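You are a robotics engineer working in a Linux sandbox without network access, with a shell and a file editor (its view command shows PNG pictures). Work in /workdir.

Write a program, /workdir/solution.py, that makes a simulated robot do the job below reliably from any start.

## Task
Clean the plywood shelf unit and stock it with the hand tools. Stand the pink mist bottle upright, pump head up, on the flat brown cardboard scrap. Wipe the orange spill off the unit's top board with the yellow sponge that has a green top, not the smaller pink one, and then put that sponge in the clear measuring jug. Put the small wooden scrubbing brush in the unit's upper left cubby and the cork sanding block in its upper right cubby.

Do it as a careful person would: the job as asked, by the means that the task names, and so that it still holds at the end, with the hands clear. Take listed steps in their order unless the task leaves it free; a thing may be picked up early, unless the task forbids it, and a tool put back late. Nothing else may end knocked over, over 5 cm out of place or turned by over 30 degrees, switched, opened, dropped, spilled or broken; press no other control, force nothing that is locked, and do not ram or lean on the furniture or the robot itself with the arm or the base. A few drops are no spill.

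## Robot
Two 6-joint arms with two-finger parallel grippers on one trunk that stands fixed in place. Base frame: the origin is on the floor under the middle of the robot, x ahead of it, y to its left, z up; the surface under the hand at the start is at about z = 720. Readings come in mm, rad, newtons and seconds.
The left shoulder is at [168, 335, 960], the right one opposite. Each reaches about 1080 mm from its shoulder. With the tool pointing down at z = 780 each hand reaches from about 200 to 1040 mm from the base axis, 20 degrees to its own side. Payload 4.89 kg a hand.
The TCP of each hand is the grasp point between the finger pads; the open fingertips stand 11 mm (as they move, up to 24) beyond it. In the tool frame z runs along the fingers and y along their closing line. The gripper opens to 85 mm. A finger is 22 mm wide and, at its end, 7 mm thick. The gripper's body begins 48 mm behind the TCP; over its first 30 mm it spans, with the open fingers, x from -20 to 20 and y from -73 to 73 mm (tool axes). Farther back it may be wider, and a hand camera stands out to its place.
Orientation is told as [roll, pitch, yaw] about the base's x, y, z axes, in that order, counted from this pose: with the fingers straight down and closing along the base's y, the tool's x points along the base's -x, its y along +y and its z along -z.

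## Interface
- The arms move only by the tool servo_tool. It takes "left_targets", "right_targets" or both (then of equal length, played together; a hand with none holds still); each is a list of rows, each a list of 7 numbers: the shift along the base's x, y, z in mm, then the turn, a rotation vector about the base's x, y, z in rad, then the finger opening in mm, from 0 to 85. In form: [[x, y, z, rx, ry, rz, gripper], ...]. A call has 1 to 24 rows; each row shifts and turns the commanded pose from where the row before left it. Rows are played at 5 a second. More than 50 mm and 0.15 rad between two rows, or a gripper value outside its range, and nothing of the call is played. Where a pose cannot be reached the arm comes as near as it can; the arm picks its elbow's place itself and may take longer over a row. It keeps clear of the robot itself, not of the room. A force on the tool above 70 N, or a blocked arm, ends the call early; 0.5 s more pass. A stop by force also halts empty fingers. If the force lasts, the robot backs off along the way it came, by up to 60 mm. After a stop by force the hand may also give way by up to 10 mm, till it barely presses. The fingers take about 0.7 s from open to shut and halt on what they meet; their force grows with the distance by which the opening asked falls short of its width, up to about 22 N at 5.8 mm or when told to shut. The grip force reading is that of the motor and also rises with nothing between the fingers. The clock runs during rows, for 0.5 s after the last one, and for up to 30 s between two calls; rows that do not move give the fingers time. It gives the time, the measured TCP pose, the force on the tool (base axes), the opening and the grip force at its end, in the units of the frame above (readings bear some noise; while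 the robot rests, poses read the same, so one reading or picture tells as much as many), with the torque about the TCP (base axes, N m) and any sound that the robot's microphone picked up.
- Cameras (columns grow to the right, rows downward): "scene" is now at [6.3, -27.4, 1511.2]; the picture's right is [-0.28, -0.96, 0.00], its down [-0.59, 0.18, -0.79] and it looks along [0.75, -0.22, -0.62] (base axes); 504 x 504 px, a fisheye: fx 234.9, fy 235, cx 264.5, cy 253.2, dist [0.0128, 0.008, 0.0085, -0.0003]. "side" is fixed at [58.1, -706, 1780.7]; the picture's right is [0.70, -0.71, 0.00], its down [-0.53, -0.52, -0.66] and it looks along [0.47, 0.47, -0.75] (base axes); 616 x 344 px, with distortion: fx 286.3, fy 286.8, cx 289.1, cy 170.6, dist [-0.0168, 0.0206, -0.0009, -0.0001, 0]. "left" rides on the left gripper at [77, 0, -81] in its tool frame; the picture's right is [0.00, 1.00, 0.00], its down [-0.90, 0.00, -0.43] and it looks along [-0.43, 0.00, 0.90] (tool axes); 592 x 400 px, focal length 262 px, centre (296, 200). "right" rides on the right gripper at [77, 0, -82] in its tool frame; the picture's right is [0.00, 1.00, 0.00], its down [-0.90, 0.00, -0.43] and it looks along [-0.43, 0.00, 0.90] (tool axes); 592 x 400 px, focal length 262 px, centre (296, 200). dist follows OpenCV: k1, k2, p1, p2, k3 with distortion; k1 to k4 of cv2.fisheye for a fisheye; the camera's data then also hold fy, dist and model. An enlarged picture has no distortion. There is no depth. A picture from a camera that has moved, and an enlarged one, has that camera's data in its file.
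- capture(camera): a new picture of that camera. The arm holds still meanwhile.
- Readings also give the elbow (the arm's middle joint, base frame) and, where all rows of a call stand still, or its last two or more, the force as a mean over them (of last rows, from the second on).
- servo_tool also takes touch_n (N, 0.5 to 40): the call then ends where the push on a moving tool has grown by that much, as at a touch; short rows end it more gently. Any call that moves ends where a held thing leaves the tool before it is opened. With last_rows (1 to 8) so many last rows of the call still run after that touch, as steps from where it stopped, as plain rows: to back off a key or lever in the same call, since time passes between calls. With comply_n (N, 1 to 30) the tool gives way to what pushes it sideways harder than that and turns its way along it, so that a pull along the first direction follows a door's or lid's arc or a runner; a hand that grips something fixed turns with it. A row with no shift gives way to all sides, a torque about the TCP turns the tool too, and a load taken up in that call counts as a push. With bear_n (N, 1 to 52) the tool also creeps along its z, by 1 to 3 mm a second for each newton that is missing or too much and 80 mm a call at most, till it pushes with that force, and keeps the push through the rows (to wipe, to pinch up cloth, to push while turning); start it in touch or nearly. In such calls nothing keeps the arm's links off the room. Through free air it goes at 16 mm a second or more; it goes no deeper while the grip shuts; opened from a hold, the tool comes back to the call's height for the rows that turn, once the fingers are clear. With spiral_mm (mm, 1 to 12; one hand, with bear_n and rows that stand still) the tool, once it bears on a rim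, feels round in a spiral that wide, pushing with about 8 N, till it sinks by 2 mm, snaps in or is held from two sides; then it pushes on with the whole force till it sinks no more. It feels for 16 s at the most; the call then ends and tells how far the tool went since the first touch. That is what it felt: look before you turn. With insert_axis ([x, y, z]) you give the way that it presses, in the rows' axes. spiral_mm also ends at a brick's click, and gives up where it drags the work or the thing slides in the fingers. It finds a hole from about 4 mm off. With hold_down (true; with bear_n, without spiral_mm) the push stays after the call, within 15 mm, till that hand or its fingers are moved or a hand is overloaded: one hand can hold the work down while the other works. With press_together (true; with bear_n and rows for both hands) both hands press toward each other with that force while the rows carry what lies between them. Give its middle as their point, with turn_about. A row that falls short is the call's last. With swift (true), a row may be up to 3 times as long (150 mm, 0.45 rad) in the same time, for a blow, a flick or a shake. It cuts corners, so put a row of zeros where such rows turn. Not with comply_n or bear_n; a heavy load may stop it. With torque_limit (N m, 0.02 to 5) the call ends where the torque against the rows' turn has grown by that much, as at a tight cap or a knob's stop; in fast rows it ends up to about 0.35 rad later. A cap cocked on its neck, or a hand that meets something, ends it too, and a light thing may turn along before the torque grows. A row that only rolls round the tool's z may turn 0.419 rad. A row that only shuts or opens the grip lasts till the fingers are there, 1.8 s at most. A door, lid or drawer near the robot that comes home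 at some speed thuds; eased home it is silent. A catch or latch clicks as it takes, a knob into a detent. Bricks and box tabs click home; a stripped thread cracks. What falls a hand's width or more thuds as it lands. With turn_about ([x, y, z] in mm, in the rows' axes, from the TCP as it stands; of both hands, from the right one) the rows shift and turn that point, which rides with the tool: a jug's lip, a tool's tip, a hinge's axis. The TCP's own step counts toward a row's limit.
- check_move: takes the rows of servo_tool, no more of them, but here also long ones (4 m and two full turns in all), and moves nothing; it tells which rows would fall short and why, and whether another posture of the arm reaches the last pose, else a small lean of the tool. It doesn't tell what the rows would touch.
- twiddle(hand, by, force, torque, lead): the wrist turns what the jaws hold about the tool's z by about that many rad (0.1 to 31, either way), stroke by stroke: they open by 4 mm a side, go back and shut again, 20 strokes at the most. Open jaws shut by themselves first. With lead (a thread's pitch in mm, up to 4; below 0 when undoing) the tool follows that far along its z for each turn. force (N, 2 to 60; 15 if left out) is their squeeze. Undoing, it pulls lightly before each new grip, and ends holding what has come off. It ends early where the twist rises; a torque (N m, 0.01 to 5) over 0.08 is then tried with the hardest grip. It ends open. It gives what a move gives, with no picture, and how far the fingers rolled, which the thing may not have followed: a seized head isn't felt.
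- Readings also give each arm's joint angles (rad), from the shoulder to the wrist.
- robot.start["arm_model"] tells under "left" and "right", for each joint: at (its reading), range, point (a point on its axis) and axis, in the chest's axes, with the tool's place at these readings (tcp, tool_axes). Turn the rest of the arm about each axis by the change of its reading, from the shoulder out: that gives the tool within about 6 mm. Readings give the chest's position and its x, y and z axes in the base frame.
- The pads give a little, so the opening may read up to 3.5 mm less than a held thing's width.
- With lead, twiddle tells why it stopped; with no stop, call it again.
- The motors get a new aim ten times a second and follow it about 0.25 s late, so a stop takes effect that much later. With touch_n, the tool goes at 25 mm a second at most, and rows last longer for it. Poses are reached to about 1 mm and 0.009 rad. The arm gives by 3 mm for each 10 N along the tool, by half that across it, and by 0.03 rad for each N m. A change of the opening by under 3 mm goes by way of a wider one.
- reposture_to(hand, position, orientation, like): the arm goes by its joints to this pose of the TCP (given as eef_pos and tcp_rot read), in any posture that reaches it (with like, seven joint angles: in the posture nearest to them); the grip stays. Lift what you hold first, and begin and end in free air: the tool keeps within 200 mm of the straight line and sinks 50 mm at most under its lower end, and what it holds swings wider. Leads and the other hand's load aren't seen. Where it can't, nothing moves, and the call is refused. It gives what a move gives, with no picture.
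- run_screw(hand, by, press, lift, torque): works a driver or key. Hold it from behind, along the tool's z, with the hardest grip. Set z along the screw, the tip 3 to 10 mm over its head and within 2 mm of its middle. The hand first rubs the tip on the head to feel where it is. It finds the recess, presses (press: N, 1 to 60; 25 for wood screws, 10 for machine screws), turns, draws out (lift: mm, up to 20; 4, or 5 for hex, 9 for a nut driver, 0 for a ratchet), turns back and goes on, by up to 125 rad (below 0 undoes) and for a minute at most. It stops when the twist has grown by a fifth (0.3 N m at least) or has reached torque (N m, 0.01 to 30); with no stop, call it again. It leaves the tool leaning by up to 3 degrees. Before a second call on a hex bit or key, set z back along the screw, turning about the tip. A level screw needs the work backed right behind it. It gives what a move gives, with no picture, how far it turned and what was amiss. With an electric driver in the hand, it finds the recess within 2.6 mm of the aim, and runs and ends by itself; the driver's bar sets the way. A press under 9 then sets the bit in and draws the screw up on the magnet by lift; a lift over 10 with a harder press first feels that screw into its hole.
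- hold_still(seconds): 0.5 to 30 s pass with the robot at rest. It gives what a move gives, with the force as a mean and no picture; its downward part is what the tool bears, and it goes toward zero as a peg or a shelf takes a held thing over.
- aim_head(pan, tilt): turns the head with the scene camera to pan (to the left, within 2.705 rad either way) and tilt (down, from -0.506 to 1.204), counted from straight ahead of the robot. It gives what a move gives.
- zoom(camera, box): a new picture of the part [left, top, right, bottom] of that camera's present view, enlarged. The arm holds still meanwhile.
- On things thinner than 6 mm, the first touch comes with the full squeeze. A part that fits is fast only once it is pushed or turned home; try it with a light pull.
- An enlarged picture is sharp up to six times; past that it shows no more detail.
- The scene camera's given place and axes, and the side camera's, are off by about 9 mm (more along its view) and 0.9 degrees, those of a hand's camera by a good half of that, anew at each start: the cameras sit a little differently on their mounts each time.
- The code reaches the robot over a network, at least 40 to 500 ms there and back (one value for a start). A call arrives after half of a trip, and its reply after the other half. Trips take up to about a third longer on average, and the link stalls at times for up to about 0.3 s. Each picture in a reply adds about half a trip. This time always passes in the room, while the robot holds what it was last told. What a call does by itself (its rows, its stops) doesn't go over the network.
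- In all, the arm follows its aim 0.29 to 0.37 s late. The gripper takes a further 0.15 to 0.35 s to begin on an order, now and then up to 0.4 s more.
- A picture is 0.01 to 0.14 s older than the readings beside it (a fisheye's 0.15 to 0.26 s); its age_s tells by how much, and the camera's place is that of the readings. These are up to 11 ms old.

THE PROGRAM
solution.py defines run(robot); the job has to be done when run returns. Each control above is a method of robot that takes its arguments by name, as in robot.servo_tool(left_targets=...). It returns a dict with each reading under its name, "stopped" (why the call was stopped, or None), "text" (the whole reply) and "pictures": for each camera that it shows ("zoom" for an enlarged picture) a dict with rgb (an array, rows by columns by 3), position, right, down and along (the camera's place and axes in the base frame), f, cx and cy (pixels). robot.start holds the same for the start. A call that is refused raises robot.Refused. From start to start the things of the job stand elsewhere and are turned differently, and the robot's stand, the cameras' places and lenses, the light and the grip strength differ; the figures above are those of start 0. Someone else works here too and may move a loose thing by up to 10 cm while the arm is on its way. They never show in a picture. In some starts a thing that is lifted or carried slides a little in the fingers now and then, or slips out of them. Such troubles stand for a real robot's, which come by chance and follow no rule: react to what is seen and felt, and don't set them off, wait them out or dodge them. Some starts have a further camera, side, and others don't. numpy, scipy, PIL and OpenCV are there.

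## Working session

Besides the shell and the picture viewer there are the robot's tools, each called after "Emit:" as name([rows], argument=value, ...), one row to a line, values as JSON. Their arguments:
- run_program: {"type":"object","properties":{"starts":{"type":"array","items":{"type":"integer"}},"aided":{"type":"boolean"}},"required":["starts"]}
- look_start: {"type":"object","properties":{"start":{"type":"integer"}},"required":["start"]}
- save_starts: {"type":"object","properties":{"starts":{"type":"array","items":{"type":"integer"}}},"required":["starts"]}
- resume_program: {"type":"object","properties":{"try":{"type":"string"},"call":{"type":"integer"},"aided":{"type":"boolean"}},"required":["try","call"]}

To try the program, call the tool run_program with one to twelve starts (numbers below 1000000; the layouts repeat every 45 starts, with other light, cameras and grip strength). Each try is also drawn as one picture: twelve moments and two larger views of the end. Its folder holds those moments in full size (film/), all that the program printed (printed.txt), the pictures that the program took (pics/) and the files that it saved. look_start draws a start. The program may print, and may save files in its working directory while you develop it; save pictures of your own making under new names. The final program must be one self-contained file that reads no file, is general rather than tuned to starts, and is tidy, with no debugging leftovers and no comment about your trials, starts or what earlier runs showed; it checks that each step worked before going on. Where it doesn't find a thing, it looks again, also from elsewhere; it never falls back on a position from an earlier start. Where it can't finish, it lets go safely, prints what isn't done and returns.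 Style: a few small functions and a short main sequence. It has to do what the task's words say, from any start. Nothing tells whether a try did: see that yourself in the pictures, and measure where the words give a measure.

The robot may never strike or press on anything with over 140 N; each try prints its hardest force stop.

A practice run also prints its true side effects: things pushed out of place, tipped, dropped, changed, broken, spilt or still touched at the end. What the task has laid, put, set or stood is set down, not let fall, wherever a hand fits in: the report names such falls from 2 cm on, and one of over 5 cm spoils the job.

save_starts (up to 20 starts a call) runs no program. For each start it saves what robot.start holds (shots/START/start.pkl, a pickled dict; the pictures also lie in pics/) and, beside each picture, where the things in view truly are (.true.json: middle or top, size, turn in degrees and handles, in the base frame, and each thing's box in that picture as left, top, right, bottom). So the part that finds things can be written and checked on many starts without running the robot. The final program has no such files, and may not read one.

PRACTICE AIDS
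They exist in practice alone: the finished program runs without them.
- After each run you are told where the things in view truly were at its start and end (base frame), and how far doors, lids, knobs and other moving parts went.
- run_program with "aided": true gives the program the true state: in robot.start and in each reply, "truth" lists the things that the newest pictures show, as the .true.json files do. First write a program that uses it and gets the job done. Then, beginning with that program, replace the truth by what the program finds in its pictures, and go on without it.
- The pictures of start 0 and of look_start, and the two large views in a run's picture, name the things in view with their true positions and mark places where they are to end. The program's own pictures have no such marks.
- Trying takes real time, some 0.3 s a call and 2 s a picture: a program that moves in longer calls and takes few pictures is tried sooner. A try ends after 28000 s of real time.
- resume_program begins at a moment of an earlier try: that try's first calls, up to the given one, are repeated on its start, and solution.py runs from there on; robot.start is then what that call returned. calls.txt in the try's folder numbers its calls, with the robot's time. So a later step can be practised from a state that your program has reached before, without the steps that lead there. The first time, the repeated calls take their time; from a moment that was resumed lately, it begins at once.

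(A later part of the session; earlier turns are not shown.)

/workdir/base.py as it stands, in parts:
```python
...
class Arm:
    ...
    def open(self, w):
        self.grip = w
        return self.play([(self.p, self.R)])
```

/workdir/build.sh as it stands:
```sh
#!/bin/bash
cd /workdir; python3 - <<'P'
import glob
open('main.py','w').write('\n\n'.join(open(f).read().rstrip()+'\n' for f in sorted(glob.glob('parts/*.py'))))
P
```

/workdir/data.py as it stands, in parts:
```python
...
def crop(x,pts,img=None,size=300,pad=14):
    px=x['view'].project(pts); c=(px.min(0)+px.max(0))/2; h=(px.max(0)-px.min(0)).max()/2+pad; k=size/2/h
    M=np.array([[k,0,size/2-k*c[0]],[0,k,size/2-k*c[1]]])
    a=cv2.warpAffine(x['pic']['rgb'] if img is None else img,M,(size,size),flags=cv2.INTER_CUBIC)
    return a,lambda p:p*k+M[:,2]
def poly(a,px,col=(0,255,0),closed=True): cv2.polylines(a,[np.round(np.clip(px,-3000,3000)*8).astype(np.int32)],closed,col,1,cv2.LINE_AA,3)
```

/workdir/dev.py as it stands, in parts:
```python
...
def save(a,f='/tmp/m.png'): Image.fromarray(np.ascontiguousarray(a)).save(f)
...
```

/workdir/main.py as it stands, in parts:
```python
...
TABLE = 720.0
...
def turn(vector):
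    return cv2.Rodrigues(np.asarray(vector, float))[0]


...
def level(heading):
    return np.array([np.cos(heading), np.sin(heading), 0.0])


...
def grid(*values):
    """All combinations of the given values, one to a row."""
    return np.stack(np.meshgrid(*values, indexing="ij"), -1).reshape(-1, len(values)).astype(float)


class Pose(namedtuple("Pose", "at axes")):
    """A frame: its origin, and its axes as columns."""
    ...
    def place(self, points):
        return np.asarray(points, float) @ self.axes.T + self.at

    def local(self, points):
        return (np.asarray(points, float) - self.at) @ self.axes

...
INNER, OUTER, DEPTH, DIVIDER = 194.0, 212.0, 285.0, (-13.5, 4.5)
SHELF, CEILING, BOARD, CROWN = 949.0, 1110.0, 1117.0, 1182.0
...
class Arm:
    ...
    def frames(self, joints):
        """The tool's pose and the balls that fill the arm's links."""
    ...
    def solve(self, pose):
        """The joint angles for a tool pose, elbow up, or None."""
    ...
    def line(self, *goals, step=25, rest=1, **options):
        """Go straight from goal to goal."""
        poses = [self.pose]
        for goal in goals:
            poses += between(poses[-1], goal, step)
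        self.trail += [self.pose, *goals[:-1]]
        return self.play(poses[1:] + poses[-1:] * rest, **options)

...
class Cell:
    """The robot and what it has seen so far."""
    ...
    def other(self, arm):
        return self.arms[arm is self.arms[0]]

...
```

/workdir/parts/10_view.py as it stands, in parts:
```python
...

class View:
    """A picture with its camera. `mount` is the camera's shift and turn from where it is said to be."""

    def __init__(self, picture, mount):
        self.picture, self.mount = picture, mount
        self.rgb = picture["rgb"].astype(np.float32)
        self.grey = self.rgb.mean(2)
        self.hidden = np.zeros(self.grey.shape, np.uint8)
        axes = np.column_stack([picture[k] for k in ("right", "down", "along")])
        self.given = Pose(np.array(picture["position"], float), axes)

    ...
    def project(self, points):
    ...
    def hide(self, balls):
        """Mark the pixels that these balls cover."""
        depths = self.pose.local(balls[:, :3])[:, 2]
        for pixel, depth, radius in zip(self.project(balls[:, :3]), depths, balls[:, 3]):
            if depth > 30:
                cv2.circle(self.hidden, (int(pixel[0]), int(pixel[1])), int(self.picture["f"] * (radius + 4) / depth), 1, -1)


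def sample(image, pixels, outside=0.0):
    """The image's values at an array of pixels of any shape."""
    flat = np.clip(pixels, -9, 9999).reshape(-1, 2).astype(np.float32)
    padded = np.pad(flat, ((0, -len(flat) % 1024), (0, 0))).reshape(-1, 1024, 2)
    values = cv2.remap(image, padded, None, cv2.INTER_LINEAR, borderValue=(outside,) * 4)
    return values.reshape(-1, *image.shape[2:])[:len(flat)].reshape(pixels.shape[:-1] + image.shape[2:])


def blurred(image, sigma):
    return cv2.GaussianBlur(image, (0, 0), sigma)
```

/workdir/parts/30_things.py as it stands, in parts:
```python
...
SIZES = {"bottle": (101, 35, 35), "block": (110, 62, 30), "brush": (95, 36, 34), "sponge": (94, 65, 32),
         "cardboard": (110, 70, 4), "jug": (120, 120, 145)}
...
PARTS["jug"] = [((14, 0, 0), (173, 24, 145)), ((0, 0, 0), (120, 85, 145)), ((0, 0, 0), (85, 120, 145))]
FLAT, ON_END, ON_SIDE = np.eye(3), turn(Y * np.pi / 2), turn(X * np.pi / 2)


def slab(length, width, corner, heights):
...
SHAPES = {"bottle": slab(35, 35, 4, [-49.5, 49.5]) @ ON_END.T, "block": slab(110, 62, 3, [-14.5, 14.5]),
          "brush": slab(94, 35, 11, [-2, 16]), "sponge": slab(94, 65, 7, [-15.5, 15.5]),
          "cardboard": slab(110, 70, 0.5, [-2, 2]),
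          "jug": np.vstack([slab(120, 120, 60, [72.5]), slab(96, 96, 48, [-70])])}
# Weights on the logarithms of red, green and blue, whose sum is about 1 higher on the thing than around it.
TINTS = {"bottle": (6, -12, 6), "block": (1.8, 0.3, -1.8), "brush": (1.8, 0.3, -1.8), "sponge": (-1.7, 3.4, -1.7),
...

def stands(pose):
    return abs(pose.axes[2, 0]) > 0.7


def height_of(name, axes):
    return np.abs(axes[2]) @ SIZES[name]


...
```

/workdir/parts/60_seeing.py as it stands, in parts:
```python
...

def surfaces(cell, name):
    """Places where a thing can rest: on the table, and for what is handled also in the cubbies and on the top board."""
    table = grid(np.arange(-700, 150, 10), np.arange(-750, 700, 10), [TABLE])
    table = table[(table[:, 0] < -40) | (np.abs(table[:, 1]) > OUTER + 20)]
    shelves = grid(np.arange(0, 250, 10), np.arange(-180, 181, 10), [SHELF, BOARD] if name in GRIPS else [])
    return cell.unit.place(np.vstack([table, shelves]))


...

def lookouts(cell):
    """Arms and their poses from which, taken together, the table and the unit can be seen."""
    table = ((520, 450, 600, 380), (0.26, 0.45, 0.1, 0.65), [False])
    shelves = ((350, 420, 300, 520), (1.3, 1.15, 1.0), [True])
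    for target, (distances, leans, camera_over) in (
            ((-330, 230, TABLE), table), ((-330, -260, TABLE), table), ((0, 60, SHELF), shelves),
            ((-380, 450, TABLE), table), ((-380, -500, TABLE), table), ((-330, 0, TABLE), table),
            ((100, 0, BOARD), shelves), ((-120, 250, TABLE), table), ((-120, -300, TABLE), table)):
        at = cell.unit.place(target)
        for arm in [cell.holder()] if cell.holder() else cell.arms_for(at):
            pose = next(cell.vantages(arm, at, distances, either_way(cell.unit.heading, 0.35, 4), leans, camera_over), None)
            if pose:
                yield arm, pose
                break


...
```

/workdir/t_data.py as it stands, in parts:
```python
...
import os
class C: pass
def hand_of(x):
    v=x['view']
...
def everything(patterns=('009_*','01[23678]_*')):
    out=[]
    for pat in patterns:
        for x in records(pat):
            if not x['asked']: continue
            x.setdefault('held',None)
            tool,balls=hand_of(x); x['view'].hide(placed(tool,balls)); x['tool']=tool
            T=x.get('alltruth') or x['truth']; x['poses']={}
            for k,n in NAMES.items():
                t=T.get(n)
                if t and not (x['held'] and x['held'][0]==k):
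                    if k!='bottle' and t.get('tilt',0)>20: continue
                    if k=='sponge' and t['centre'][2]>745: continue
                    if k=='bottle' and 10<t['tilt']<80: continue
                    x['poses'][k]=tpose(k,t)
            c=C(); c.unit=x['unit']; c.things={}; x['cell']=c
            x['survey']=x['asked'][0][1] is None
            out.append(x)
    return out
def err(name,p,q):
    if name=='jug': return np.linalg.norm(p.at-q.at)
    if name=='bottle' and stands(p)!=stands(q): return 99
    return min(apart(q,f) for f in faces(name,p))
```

```bash
cd /workdir && python - <<'E'
import re
p='parts/10_view.py'; s=open(p).read()
s=s.replace('''        self.hidden = np.zeros(self.grey.shape, np.uint8)
''','''        self.tones = np.log(blurred(self.rgb, 0.8) + 6) @ TONES
''')
s=s.replace('''class View:''','''# A pixel's tones: how pale it is, how much more red than green, and how much more green than blue (as logarithms).
TONES = np.float32([[1 / 3, 1, 0], [1 / 3, -1, 1], [1 / 3, 0, -1]])


class View:''')
s=s.replace('''        """Mark the pixels that these balls cover."""''','''        """Blank the tones of the pixels that these balls cover."""''')
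s=s.replace('''                cv2.circle(self.hidden, (int(pixel[0]), int(pixel[1])), int(self.picture["f"] * (radius + 4) / depth), 1, -1)''','''                size = int(self.picture["f"] * (radius + 4) / depth)
                cv2.circle(self.tones, (int(pixel[0]), int(pixel[1])), size, (np.nan,) * 3, -1)''')
open(p,'w').write(s)
p='parts/30_things.py'; s=open(p).read()
a=s.index('# Weights on the logarithms'); b=s.index('def stands')
s=s[:a]+'''# How the tones of each stuff differ from those of what lies around it.
STUFFS = {"nothing": (0, 0, 0), "pink": (0.2, 0.04, -0.2), "tan": (1.1, 0.06, 0.22), "green": (0.8, -0.5, 0.22),
          "yellow": (1.3, -0.05, 0.75), "brown": (0.55, -0.02, 0.13), "haze": (0.65, -0.1, -0.07)}
MADE_OF = {"bottle": ["pink"], "block": ["tan"], "brush": ["tan"], "sponge": ["green", "yellow"],
           "cardboard": ["brown"], "jug": ["haze"]}


'''+s[b:]
open(p,'w').write(s)
E
cat > parts/35_finding.py <<'E'
# ---------------------------------------------------------------- finding things in a picture

def tinted(view, name):
    """The picture as one weighted sum of its tones, which is about 1 higher on the thing than around it."""
    step = np.mean([STUFFS[stuff] for stuff in MADE_OF[name]], axis=0)
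    weights = step / np.square([0.35, 0.06, 0.06])
    return view.tones @ np.float32(weights / (weights @ step))


def resembles(name, steps):
    """Whether steps in tone are more like those of the thing's stuff than like any other."""
    misfits = np.linalg.norm((steps[..., None, :] - np.array(list(STUFFS.values()))) / [0.6, 0.05, 0.055], axis=-1)
    return np.isin(list(STUFFS), MADE_OF[name])[misfits.argmin(-1)]


def outline(view, shape, pose):
    """Points of a shape spread evenly along its outline in a view, their pixels, and the outward normals there."""
    pixels = view.project(pose.place(shape))
    ring = cv2.convexHull(pixels.astype(np.float32), returnPoints=False)[:, 0]
    ring = np.append(ring, ring[0])
    sides = np.diff(pixels[ring], axis=0)
    run = np.append(0, np.cumsum(np.linalg.norm(sides, axis=1)))
    marks = (np.arange(60) + 0.5) / 60 * run[-1]
    points = np.column_stack([np.interp(marks, run, column) for column in shape[ring].T])
    normals = sides[np.searchsorted(run, marks) - 1][:, ::-1] * [1, -1]
    return points, view.project(pose.place(points)), normals / (np.linalg.norm(normals, axis=1, keepdims=True) + 1e-9)


def steps_across(image, pixels, normals):
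    return sample(image, pixels - 2.2 * normals, np.nan) - sample(image, pixels + 2.2 * normals, np.nan)


def fit_outline(view, image, shape, pose, reaches):
    """Shift and turn a shape on its level till its outline lies on the image's edges."""
    def shifted(values):
        return Pose(pose.at + [values[0], values[1], 0], turn(Z * values[2] / 45) @ pose.axes)

    per_mm, slides = view.picture["f"] / np.linalg.norm(pose.at - view.pose.at), np.linspace(-1, 1, 33)
    for reach in reaches:
        points, pixels, normals = outline(view, shape, pose)
        shifts = slides * max(reach * per_mm, 2.5)
        steps = np.nan_to_num(steps_across(image, pixels[:, None] + shifts[:, None] * normals[:, None], normals[:, None]))
        peaks = (steps >= np.roll(steps, 1, 1)) & (steps >= np.roll(steps, -1, 1)) & (np.abs(slides) < 1)
        merits = peaks * (np.minimum(steps, 0.7) - 0.15 * np.abs(slides))
        misses, merit = shifts[merits.argmax(1)], np.maximum(merits.max(1), 0)
        slopes = np.column_stack([np.sum((view.project(shifted(unit).place(points)) - pixels) * normals, 1)
                                  for unit in np.eye(3)])
        values = np.zeros(3)
        for slack in (1, 0.5, 0.25, 0.25):
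            weighted = slopes.T * merit / (1 + ((misses - slopes @ values) / (slack * shifts[-1])) ** 2)
            values = np.linalg.solve(weighted @ slopes + 0.05 * per_mm ** 2 * np.eye(3), weighted @ misses)
        pose = shifted(values)
    return pose


def agreement(view, image, name, pose):
    """How well a thing's outline and stuff show in a view, from 0 to 1; 0 if too little of it is in sight."""
    _, pixels, normals = outline(view, SHAPES[name], pose)
    steps, around = steps_across(image, pixels, normals), sample(view.tones, pixels + 4 * normals, np.nan)
    seen = np.isfinite(steps + around[:, 0])
    if seen.mean() < 0.6 or view.pose.local(pose.at)[2] < 60:
        return 0.0
    inside = sample(view.tones, pixels.mean(0) + np.multiply.outer([0.3, 0.55, 0.8], pixels[seen] - pixels.mean(0)), np.nan)
    filled = resembles(name, inside - np.median(around[seen], axis=0)).mean()
    return np.clip(steps[seen] / 0.5, 0, 1).mean() * min(1, filled / 0.7)


def likely_places(view, name, attitude, spots):
    """Of the spots, those over which the view shows a patch of about the thing's size and stuff."""
    places = spots + Z * height_of(name, attitude) / 2
    places = places[np.isfinite(sample(view.tones, view.project(places), np.nan)[:, 0])]
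    ring = np.array([level(angle) for angle in np.arange(12) * np.pi / 6])
    spans = np.sort(np.abs(attitude[:2]) @ SIZES[name])
    inner, outer = (sample(view.tones, view.project(places[:, None] + ring * radius), np.nan)
                    for radius in (0.3 * spans[0], 0.6 * spans[1] + 15))
    around = np.nan_to_num(np.ma.median(np.ma.masked_invalid(outer), axis=1).filled(0))[:, None]
    contrast = resembles(name, inner - around).mean(1) - 0.5 * resembles(name, outer - around).mean(1)
    for _ in range(8):
        if len(places) and contrast.max() > 0.4:
            near = np.linalg.norm(places - places[contrast.argmax()], axis=1) < 45
            yield places[near & (contrast > 0.8 * contrast.max())].mean(0)
            contrast[near] = 0
E
python - <<'E'
p='/workdir/parts/60_seeing.py'; s=open(p).read()
a=s.index('def surfaces'); b=s.index('def lookouts')
s=s[:a]+'''def spots_in_sight(cell, name, view):
    """Places where a thing can rest and the unit doesn't hide it: on the table, and where the job takes it in the unit."""
    table = grid(np.arange(-700, 150, 10), np.arange(-750, 700, 10), [TABLE])
    table = table[(table[:, 0] < -40) | (np.abs(table[:, 1]) > OUTER + 20)]
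    shelves = grid(np.arange(0, 250, 10), np.arange(-170, 171, 10), {"bottle": [SHELF], "sponge": [BOARD]}.get(name, []))
    spots = cell.unit.place(np.vstack([table, shelves]))
    return spots[np.linalg.norm(spots - view.pose.at, axis=1) < 750]


def candidates(cell, name, view, image, expected):
    """Fitted poses of a thing in a view, in rounds from the likely to the unlikely."""
    if expected:
        yield [fit_outline(view, image, SHAPES[name], expected, (12, 6, 3))]
    for attitude in ATTITUDES.get(name, [FLAT]):
        yield [fit_outline(view, image, SHAPES[name], Pose(at, turn(Z * heading) @ attitude), (25, 16, 10, 6, 3))
               for at in likely_places(view, name, attitude, spots_in_sight(cell, name, view))
               for heading in np.arange(1 if name == "jug" else 4) * np.pi / 4]


'''+s[b:]
open(p,'w').write(s)
p='/workdir/parts/30_things.py'; s=open(p).read()
s=s.replace('''turn(X * np.pi / 2)
''','''turn(X * np.pi / 2)
ATTITUDES = {"bottle": (FLAT, ON_END), "sponge": (FLAT, ON_END, ON_SIDE), "block": (FLAT, ON_SIDE, ON_END)}
''')
open(p,'w').write(s)
E
./build.sh
cat > t_find.py <<'E'
from t_data import *
import sys
def evaluate(name,E):
  out=[]; t0=time.time()
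  for x in E:
    if not x['survey']: continue
    c,v=x['cell'],x['view']; q=x['poses'].get(name); im=tinted(v,name)
    rounds=[[(agreement(v,im,name,p),p) for p in r] for r in candidates(c,name,v,im,None)]
    er=lambda p: 999 if q is None else (min(err(name,p,q),err(name,Pose(p.at,turn(Z*np.pi)@p.axes),q)))
    allc=[(s,er(p),p,i) for i,r in enumerate(rounds) for s,p in r]
    good=max([a for a in allc if a[1]<20],key=lambda a:a[0],default=(0,-1,None,0))
    bad=max([a for a in allc if a[1]>=20 and a[3]==0],key=lambda a:a[0],default=(0,-1,None,0))
    bad2=max([a for a in allc if a[1]>=20 and a[3]>0 and (q is None or np.linalg.norm(a[2].at-q.at)>70)],key=lambda a:a[0],default=(0,-1,None,0))
    vis=-1
    if q: _,px,nr=outline(v,SHAPES[name],q); vis=np.isfinite(steps_across(im,px,nr)).mean()*(np.linalg.norm(q.at-v.pose.at)<700)
    out.append((x['id'],bad2,vis,good,bad,x,q))
  print(name,len(out),'%.0fs'%(time.time()-t0))
  g=np.array([[o[3][0],o[3][1],o[4][0]] for o in out if o[2]>.8])
  if len(g): print(' n',len(g),'score',np.percentile(g[:,0],[0,10,50]).round(2),'err',np.percentile(g[:,1],[50,90,100]).round(1))
  print(' worst true:',*['%s %.2f e%.0f;'%(o[0],o[3][0],o[3][1]) for o in sorted([o for o in out if o[2]>.8],key=lambda o:o[3][0])[:7]])
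  print(' best false:',*['%s %.2f e%.0f t%.2f;'%(o[0],o[4][0],o[4][1],o[3][0]) for o in sorted(out,key=lambda o:-o[4][0])[:7]])
  if name in ATTITUDES: print(' other att:',*['%s %.2f e%.0f t%.2f;'%(o[0],o[1][0],o[1][1],o[3][0]) for o in sorted(out,key=lambda o:-o[1][0])[:5]])
  tiles=[]
  for o,which in [(o,3) for o in sorted([o for o in out if o[2]>.8],key=lambda o:o[3][0])[:4]]+[(o,4) for o in sorted(out,key=lambda o:-o[4][0])[:4]]:
    x=o[5]; p=o[which][2] or o[6]
    if p is None: tiles.append(np.zeros((200,200,3),np.uint8)); continue
    a,f=crop(x,p.place(SHAPES[name]),size=200); a=(255*(a/255)**.6).astype(np.uint8)
    poly(a,f(outline(x['view'],SHAPES[name],p)[1]),(0,255,0) if which==3 and o[3][2] else (255,255,0) if which==3 else (255,0,0)); tiles.append(a)
  return np.hstack(tiles)
if __name__=='__main__':
  E=everything()
  from dev import save
  save(np.vstack([evaluate(n,E) for n in sys.argv[1:] or SIZES]))
E
OMP_NUM_THREADS=1 python -W ignore t_find.py
```

```text
bottle 100 42s
 n 32 score [0.   0.   0.86] err [ 4.  10.9 11.3]
 worst true: 018/47:1 0.00 e-1; 018/53:1 0.00 e-1; 018/54:1 0.00 e-1; 018/55:1 0.00 e-1; 018/57:1 0.00 e-1; 018/58:1 0.00 e-1; 018/59:1 0.00 e-1;
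 best false: 016/0:0 0.88 e454 t0.87; 018/57:2 0.86 e443 t0.92; 012/5:4 0.82 e808 t0.00; 018/55:2 0.81 e444 t0.90; 018/58:1 0.80 e392 t0.00; 016/0:12 0.79 e99 t0.80; 013/16:3 0.78 e337 t0.59;
 other att: 018/60:1 0.79 e99 t0.00; 018/58:0 0.79 e99 t0.88; 018/55:2 0.77 e99 t0.90; 018/59:0 0.76 e99 t0.88; 018/58:1 0.76 e99 t0.00;
block 100 63s
 n 73 score [0.   0.89 1.  ] err [1.9 4.  5.8]
 worst true: 018/57:3 0.00 e-1; 013/7:5 0.26 e3; 018/57:4 0.37 e2; 018/53:3 0.59 e2; 018/53:4 0.64 e2; 013/7:4 0.65 e4; 012/27:3 0.81 e2;
 best false: 018/54:1 1.00 e241 t0.00; 018/58:1 0.99 e283 t0.00; 018/59:5 0.72 e695 t1.00; 009/4:3 0.72 e20 t0.98; 018/47:4 0.70 e29 t1.00; 018/57:5 0.69 e721 t0.00; 018/54:3 0.68 e382 t1.00;
 other att: 017/11:0 0.83 e260 t0.89; 018/54:2 0.82 e296 t1.00; 018/58:0 0.81 e737 t0.00; 012/5:2 0.80 e232 t0.99; 012/27:4 0.79 e262 t1.00;
brush 100 24s
 n 73 score [0.   0.87 0.99] err [2.3 4.7 8.8]
 worst true: 013/16:3 0.00 e-1; 018/57:3 0.39 e3; 018/57:4 0.48 e9; 013/11:3 0.53 e2; 012/5:2 0.85 e6; 017/11:0 0.85 e2; 018/59:3 0.86 e7;
 best false: 013/16:3 0.87 e443 t0.00; 018/53:2 0.86 e451 t1.00; 018/59:5 0.85 e796 t0.92; 013/16:2 0.80 e387 t0.93; 018/60:5 0.76 e30 t0.93; 012/5:5 0.74 e729 t1.00; 009/0:2 0.72 e355 t0.94;
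sponge 100 47s
 n 61 score [0.   0.74 0.93] err [ 2.8 10.4 19.2]
 worst true: 012/3:5 0.00 e-1; 013/7:2 0.00 e-1; 013/7:4 0.70 e5; 013/7:5 0.71 e10; 013/16:2 0.73 e17; 012/3:4 0.73 e14; 012/3:2 0.74 e12;
 best false: 013/7:5 0.72 e563 t0.71; 018/54:5 0.70 e465 t0.97; 009/4:2 0.68 e47 t1.00; 018/53:4 0.68 e457 t0.98; 018/57:5 0.67 e707 t0.97; 018/58:4 0.67 e536 t0.98; 018/55:4 0.67 e611 t0.99;
 other att: 013/7:4 0.82 e641 t0.70; 018/59:5 0.81 e542 t0.85; 018/57:5 0.77 e480 t0.97; 009/4:5 0.68 e444 t0.83; 017/1:0 0.68 e563 t0.86;
cardboard 100 20s
 n 56 score [0.   0.94 1.  ] err [1.5 2.6 9.5]
 worst true: 016/0:24 0.00 e-1; 016/0:28 0.00 e-1; 016/0:20 0.56 e10; 016/0:16 0.61 e2; 016/0:12 0.65 e7; 013/11:4 0.93 e2; 013/11:2 0.95 e1;
 best false: 018/55:5 0.97 e375 t0.00; 018/53:3 0.88 e509 t0.96; 018/57:3 0.86 e364 t1.00; 018/47:5 0.83 e447 t0.00; 012/5:5 0.81 e588 t0.00; 018/60:2 0.80 e468 t1.00; 018/53:4 0.79 e488 t0.00;
jug 100 9s
 n 31 score [0.   0.76 0.86] err [1.9 3.4 6.6]
 worst true: 012/3:5 0.00 e-1; 018/47:5 0.68 e3; 018/55:5 0.76 e3; 018/47:4 0.76 e3; 017/6:0 0.81 e3; 018/57:5 0.81 e1; 012/27:5 0.81 e2;
 best false: 018/53:4 0.50 e252 t0.96; 013/7:2 0.49 e316 t0.00; 017/7:0 0.44 e268 t0.00; 018/59:1 0.44 e891 t0.00; 018/57:1 0.44 e1078 t0.00; 013/7:3 0.43 e1006 t0.00; 009/0:3 0.43 e1114 t0.00;
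```

View /tmp/m.png

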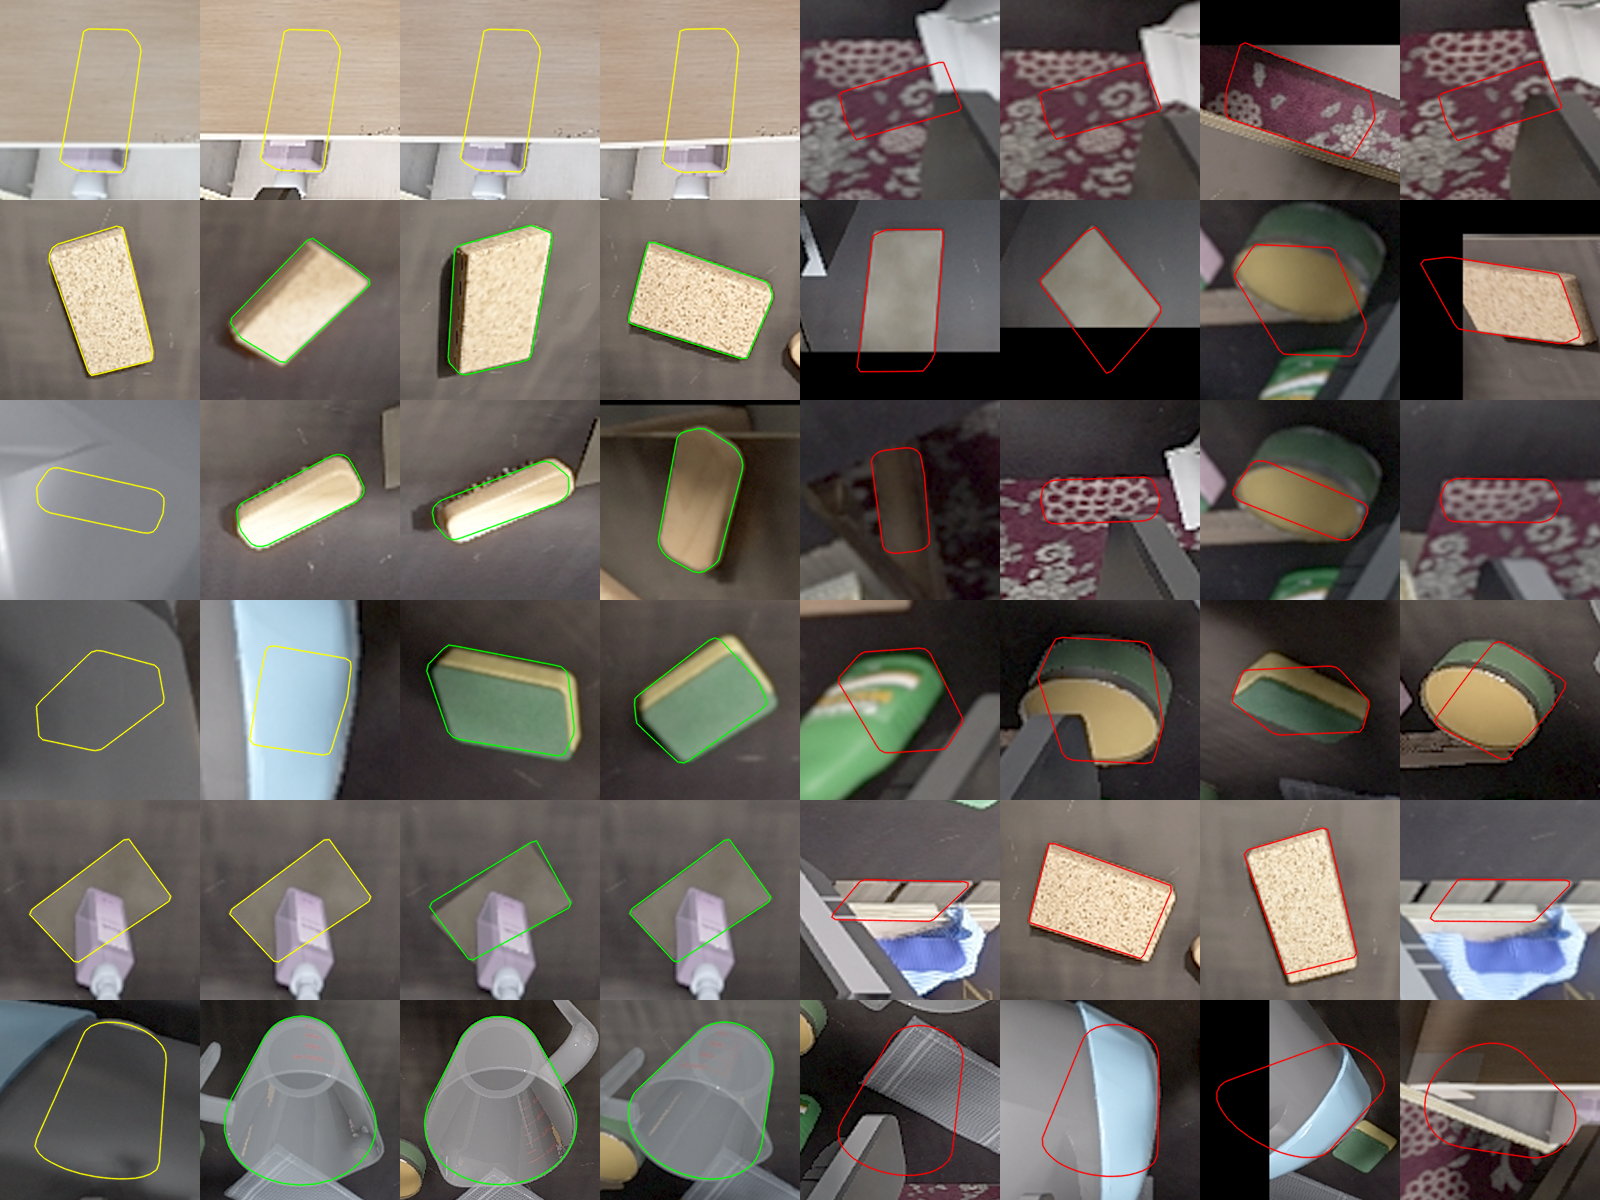

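```bash
cd /workdir && cat > /tmp/a.py <<'E'
import sys; sys.path.insert(0,'/workdir')
from t_data import *
E=everything()
img=np.full((500,1500,3),255,np.uint8)
col={'block':(255,0,0),'brush':(255,150,0),'cardboard':(0,0,255)}
for x in E:
    v=x['view']
    for k,q in x['poses'].items():
        if k not in col or not any(a[0]==k for a in x['asked']) or v.pose.local(q.at)[2]<150 or q.at[2]>900: continue
        _,px,nr=outline(v,SHAPES[k],q)
        inside=sample(v.tones,px.mean(0)+0.6*(px-px.mean(0)),np.nan); out=sample(v.tones,px+4*nr,np.nan); ok=np.isfinite(inside-out).all(1)
        if ok.mean()<.7: continue
        s=np.median(inside[ok],0)-np.median(out[ok],0); a=np.median(inside[ok],0)
        for i,(u,w) in enumerate(((s[0]/2.2,(s[1]+.1)/.3),(s[0]/2.2,s[2]/.4),((a[0]-3)/3,(s[1]+.1)/.3))):
            cv2.circle(img,(int(i*500+u*500),int(500-w*500)),3,col[k],-1 if x['survey'] else 1)
for i in range(3): cv2.line(img,(i*500,0),(i*500,500),(0,0,0))
from dev import save; save(img)
E
python -W ignore /tmp/a.py
```

```text
(no output)
```

View /tmp/m.png

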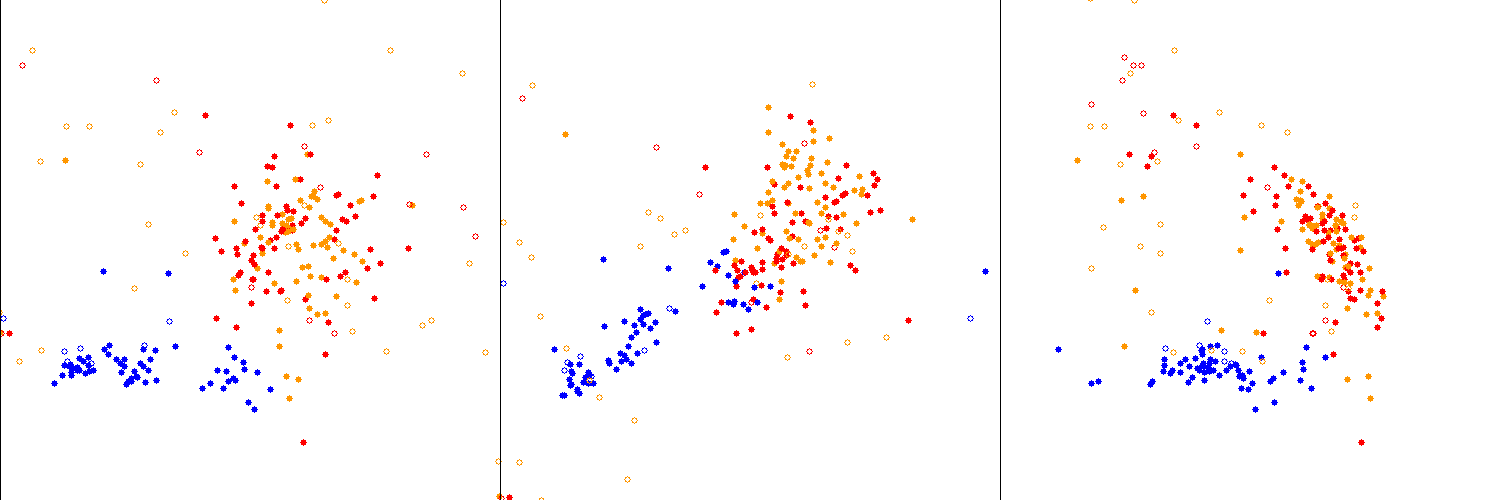

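```bash
cd /workdir && cat > /tmp/a.py <<'E'
import sys; sys.path.insert(0,'/workdir')
from t_data import *
import collections
E=everything()
D=[]
for x in E:
    v=x['view']; B=blurred(v.rgb,.8); B[np.isnan(v.tones[...,0])]=np.nan
    for k,q in x['poses'].items():
        if not any(a[0]==k for a in x['asked']) or v.pose.local(q.at)[2]<150 or np.linalg.norm(q.at-v.pose.at)>700: continue
        if q.at[2]>900 and x['survey'] and x.get('tag')!='cubbyL': continue
        if q.at[2]<900 and v.pose.at[2]<860: continue
        _,px,nr=outline(v,SHAPES[k],q)
        inside=sample(B,px.mean(0)+0.6*(px-px.mean(0)),np.nan); out=sample(B,px+4*nr,np.nan); ok=np.isfinite(inside-out).all(1)
        if ok.mean()<.8: continue
        a,b=np.median(inside[ok],0),np.median(out[ok],0)
        if abs(a-b).max()<3: continue
        D.append(({'block':'tan','brush':'tan'}.get(k,k)+('_s' if q.at[2]>900 else ''),a,b))
for K,c in ((1e9,6),(450,6),(340,6),(290,6),(340,12),(290,12)):
    f=lambda v:np.log((v+c)/(K-v))@TONES
    S=collections.defaultdict(list)
    for k,a,b in D: S[k].append(f(a)-f(b))
    print('K',K,c)
    for k in sorted(S):
        if K!=340 and k not in('tan','cardboard'): continue
        a=np.array(S[k]); print('  %-10s n=%3d'%(k,len(a)),' | '.join('%5.2f %5.2f %5.2f %5.2f %5.2f'%tuple(np.percentile(a[:,i],[0,5,50,95,100])) for i in range(3)))
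E
python -W ignore /tmp/a.py
```

```text
K 1000000000.0 6
  cardboard  n= 57  0.24  0.31  0.55  1.09  1.19 | -0.15 -0.06 -0.02 -0.00  0.01 |  0.08  0.09  0.12  0.17  0.26
  tan        n=165 -0.09  0.68  1.27  1.62  1.82 | -0.13 -0.03  0.06  0.12  0.57 | -0.09  0.09  0.22  0.30  0.46
K 450 6
  cardboard  n= 57  0.25  0.35  0.61  1.28  1.35 | -0.14 -0.06 -0.02  0.01  0.02 |  0.10  0.11  0.15  0.21  0.31
  tan        n=165 -0.10  0.84  1.56  1.93  2.09 | -0.05  0.01  0.16  0.21  0.82 | -0.10  0.15  0.33  0.43  0.50
K 340 6
  bottle     n=  7  0.98  1.05  1.41  1.80  1.83 | -0.09 -0.07  0.01  0.10  0.11 | -0.43 -0.43 -0.37 -0.24 -0.21
  bottle_s   n= 43  0.13  0.18  0.55  1.34  1.75 | -0.30 -0.28 -0.07  0.22  0.24 | -0.45 -0.39 -0.30 -0.13 -0.10
  cardboard  n= 57  0.26  0.37  0.64  1.35  1.41 | -0.14 -0.06 -0.01  0.02  0.03 |  0.11  0.12  0.15  0.23  0.32
  jug        n= 30  0.40  0.47  0.81  1.48  1.69 | -0.19 -0.18 -0.12 -0.07 -0.05 | -0.15 -0.14 -0.10 -0.02 -0.01
  sponge     n= 82  0.20  0.56  0.95  2.04  2.36 | -0.78 -0.71 -0.64 -0.56 -0.10 | -0.01  0.20  0.28  0.41  0.58
  tan        n=165 -0.10  0.92  1.70  2.10  2.27 | -0.06  0.04  0.22  0.30  0.97 | -0.11  0.20  0.39  0.51  0.59
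  tan_s      n=  9  0.41  0.42  0.49  0.62  0.62 |  0.17  0.17  0.23  0.32  0.33 |  0.32  0.33  0.39  0.47  0.48
K 290 6
  cardboard  n= 57  0.26  0.39  0.65  1.42  1.48 | -0.13 -0.05 -0.01  0.02  0.04 |  0.11  0.12  0.16  0.25  0.34
  tan        n=165 -0.10  0.95  1.83  2.25  2.58 | -0.07  0.07  0.28  0.42  1.13 | -0.11  0.21  0.44  0.59  0.73
K 340 12
  bottle     n=  7  0.91  0.98  1.35  1.66  1.70 | -0.03 -0.03  0.02  0.11  0.11 | -0.41 -0.41 -0.36 -0.20 -0.16
  bottle_s   n= 43  0.12  0.18  0.52  1.28  1.69 | -0.28 -0.25 -0.07  0.22  0.24 | -0.44 -0.38 -0.29 -0.12 -0.09
  cardboard  n= 57  0.22  0.35  0.57  1.26  1.31 | -0.10 -0.04 -0.01  0.03  0.03 |  0.10  0.11  0.14  0.22  0.30
  jug        n= 30  0.37  0.45  0.75  1.34  1.51 | -0.16 -0.15 -0.11 -0.06 -0.04 | -0.14 -0.12 -0.09 -0.02 -0.02
  sponge     n= 82  0.20  0.50  0.85  1.73  2.06 | -0.71 -0.66 -0.59 -0.52 -0.07 | -0.01  0.21  0.28  0.40  0.52
  tan        n=165 -0.09  0.81  1.60  1.97  2.18 | -0.06  0.10  0.23  0.31  0.94 | -0.10  0.21  0.39  0.50  0.59
  tan_s      n=  9  0.41  0.41  0.48  0.60  0.61 |  0.17  0.17  0.22  0.31  0.32 |  0.32  0.32  0.38  0.46  0.47
K 290 12
  cardboard  n= 57  0.23  0.36  0.59  1.32  1.38 | -0.10 -0.04 -0.00  0.03  0.05 |  0.11  0.12  0.15  0.24  0.31
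  tan        n=165 -0.09  0.83  1.73  2.11  2.49 | -0.07  0.11  0.29  0.43  1.10 | -0.11  0.23  0.44  0.58  0.73
```

```bash
cd /workdir && python - <<'E'
p='parts/10_view.py'; s=open(p).read()
s=s.replace('''        self.tones = np.log(blurred(self.rgb, 0.8) + 6) @ TONES
''','''        smooth = blurred(self.rgb, 0.8)
        self.tones = np.log((smooth + 12) / (340 - smooth)) @ TONES
''')
s=s.replace('''# A pixel's tones: how pale it is, how much more red than green, and how much more green than blue (as logarithms).
''','''# A pixel's tones: how pale it is, how much more red than green, and how much more green than blue.
# They are taken on a logarithmic scale, stretched toward white, where cameras wash colours out.
''')
open(p,'w').write(s)
p='parts/30_things.py'; s=open(p).read()
a=s.index('STUFFS ='); b=s.index('MADE_OF')
s=s[:a]+'''STUFFS = {"nothing": (0, 0, 0), "pink": (0.3, 0.1, -0.27), "tan": (1.2, 0.2, 0.36), "green": (0.9, -0.59, 0.28),
          "yellow": (1.3, -0.02, 0.85), "brown": (0.6, -0.01, 0.15), "haze": (0.75, -0.11, -0.09)}
'''+s[b:]
open(p,'w').write(s)
p='parts/35_finding.py'; s=open(p).read()
s=s.replace('''    step = np.mean([STUFFS[stuff] for stuff in MADE_OF[name]], axis=0)
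    weights = step / np.square([0.35, 0.06, 0.06])
    return view.tones @ np.float32(weights / (weights @ step))
''','''    spread = np.array([0.35, 0.07, 0.07])
    return view.tones @ np.float32(np.linalg.pinv([STUFFS[stuff] / spread for stuff in MADE_OF[name]]).sum(1) / spread)
''')
s=s.replace('[0.6, 0.05, 0.055]','[0.7, 0.06, 0.075]')
open(p,'w').write(s)
p='parts/60_seeing.py'; s=open(p).read()
s=s.replace('''    table = grid(np.arange(-700, 150, 10), np.arange(-750, 700, 10), [TABLE])
    table = table[(table[:, 0] < -40) | (np.abs(table[:, 1]) > OUTER + 20)]
''','''    table = grid(np.arange(-600, -50, 10), np.arange(-640, 560, 10), [TABLE])
    table = table[(table[:, 0] < -130) | (table[:, 1] < OUTER)]
''')
open(p,'w').write(s)
p='t_data.py'; s=open(p).read()
s=s.replace("x['tool']=tool","""x['tool']=tool
            if 'arms' in x:
                for a,(j,_,_) in zip(ARMS,x['arms']): x['view'].hide(np.vstack([a.frames(j)[1][:12],a.foot]))""")
s=s.replace("class C: pass","class C: pass\nARMS=Cell(R(0)).arms")
open(p,'w').write(s)
E
./build.sh; OMP_NUM_THREADS=1 python -W ignore t_find.py
```

```text
bottle 100 21s
 n 32 score [0.   0.   0.89] err [ 4.9 11.1 12.3]
 worst true: 018/47:1 0.00 e-1; 018/53:1 0.00 e-1; 018/54:1 0.00 e-1; 018/55:1 0.00 e-1; 018/57:1 0.00 e-1; 018/58:1 0.00 e-1; 018/59:1 0.00 e-1;
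 best false: 012/5:4 0.85 e813 t0.00; 012/27:3 0.79 e28 t0.00; 013/16:3 0.79 e25 t0.62; 012/3:3 0.79 e30 t0.94; 013/7:3 0.67 e33 t0.84; 013/4:4 0.67 e22 t0.87; 013/11:3 0.66 e26 t0.96;
 other att: 012/27:3 0.58 e99 t0.00; 018/47:0 0.54 e99 t0.83; 018/54:0 0.53 e99 t0.87; 017/11:0 0.46 e99 t0.99; 017/7:0 0.45 e99 t0.94;
block 100 42s
 n 73 score [0.82 0.98 1.  ] err [1.6 2.9 3.6]
 worst true: 018/47:4 0.82 e3; 012/27:3 0.90 e3; 009/4:5 0.93 e3; 013/4:5 0.94 e4; 013/7:5 0.96 e2; 013/16:5 0.98 e1; 009/0:5 0.98 e1;
 best false: 013/7:4 0.78 e21 t1.00; 009/0:5 0.67 e21 t0.98; 012/27:3 0.66 e101 t0.90; 018/47:3 0.65 e39 t1.00; 018/60:4 0.63 e25 t1.00; 018/54:4 0.63 e22 t1.00; 012/27:5 0.62 e21 t0.98;
 other att: 017/11:0 0.82 e262 t1.00; 018/54:2 0.82 e298 t1.00; 012/5:2 0.75 e236 t1.00; 012/27:4 0.73 e262 t1.00; 009/0:2 0.72 e213 t1.00;
brush 100 15s
 n 73 score [0.   0.92 1.  ] err [1.5 2.5 5.3]
 worst true: 013/16:3 0.00 e-1; 013/11:4 0.74 e1; 012/3:5 0.84 e2; 018/60:5 0.87 e2; 012/27:3 0.90 e2; 012/5:3 0.90 e2; 018/57:3 0.91 e2;
 best false: 018/53:5 0.75 e179 t0.00; 012/3:5 0.72 e140 t0.84; 009/0:4 0.67 e20 t1.00; 018/57:4 0.66 e25 t0.93; 018/59:5 0.64 e185 t0.91; 016/0:28 0.63 e21 t1.00; 018/47:3 0.63 e21 t1.00;
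sponge 100 26s
 n 61 score [0.   0.96 1.  ] err [1.7 3.9 7.6]
 worst true: 012/3:5 0.00 e-1; 013/7:2 0.00 e-1; 013/7:4 0.91 e4; 013/7:5 0.91 e4; 018/47:2 0.95 e6; 018/57:5 0.96 e1; 013/16:2 0.96 e8;
 best false: 012/27:2 0.72 e22 t1.00; 018/47:3 0.70 e20 t1.00; 013/7:4 0.67 e691 t0.91; 013/16:4 0.67 e24 t0.99; 018/59:4 0.64 e21 t0.98; 018/55:3 0.64 e22 t1.00; 012/3:4 0.63 e25 t0.99;
 other att: 013/7:4 0.81 e641 t0.91; 017/7:0 0.61 e155 t1.00; 013/7:3 0.60 e162 t0.00; 013/7:5 0.59 e487 t0.91; 018/57:5 0.53 e476 t0.96;
cardboard 100 9s
 n 56 score [0.   0.97 1.  ] err [ 1.4  2.7 17.6]
 worst true: 016/0:24 0.00 e-1; 016/0:28 0.00 e-1; 016/0:20 0.41 e18; 016/0:12 0.59 e8; 016/0:16 0.61 e1; 017/6:0 0.96 e1; 018/53:3 0.97 e4;
 best false: 013/7:4 0.85 e505 t0.00; 013/7:5 0.72 e496 t0.00; 018/47:2 0.70 e21 t1.00; 018/57:4 0.70 e29 t0.71; 018/55:2 0.65 e98 t1.00; 018/47:3 0.64 e44 t1.00; 018/58:2 0.61 e23 t1.00;
jug 100 6s
 n 31 score [0.   0.8  0.87] err [1.9 3.  5.8]
 worst true: 012/3:5 0.00 e-1; 018/47:5 0.73 e3; 018/55:5 0.79 e3; 018/57:5 0.80 e1; 018/47:4 0.81 e2; 017/6:0 0.81 e3; 018/58:4 0.82 e6;
 best false: 018/53:4 0.46 e252 t0.97; 013/7:2 0.45 e315 t0.00; 013/16:5 0.43 e303 t0.88; 013/11:5 0.39 e316 t0.86; 012/5:3 0.38 e1079 t0.00; 009/4:2 0.38 e30 t0.00; 012/3:5 0.36 e136 t0.00;
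```

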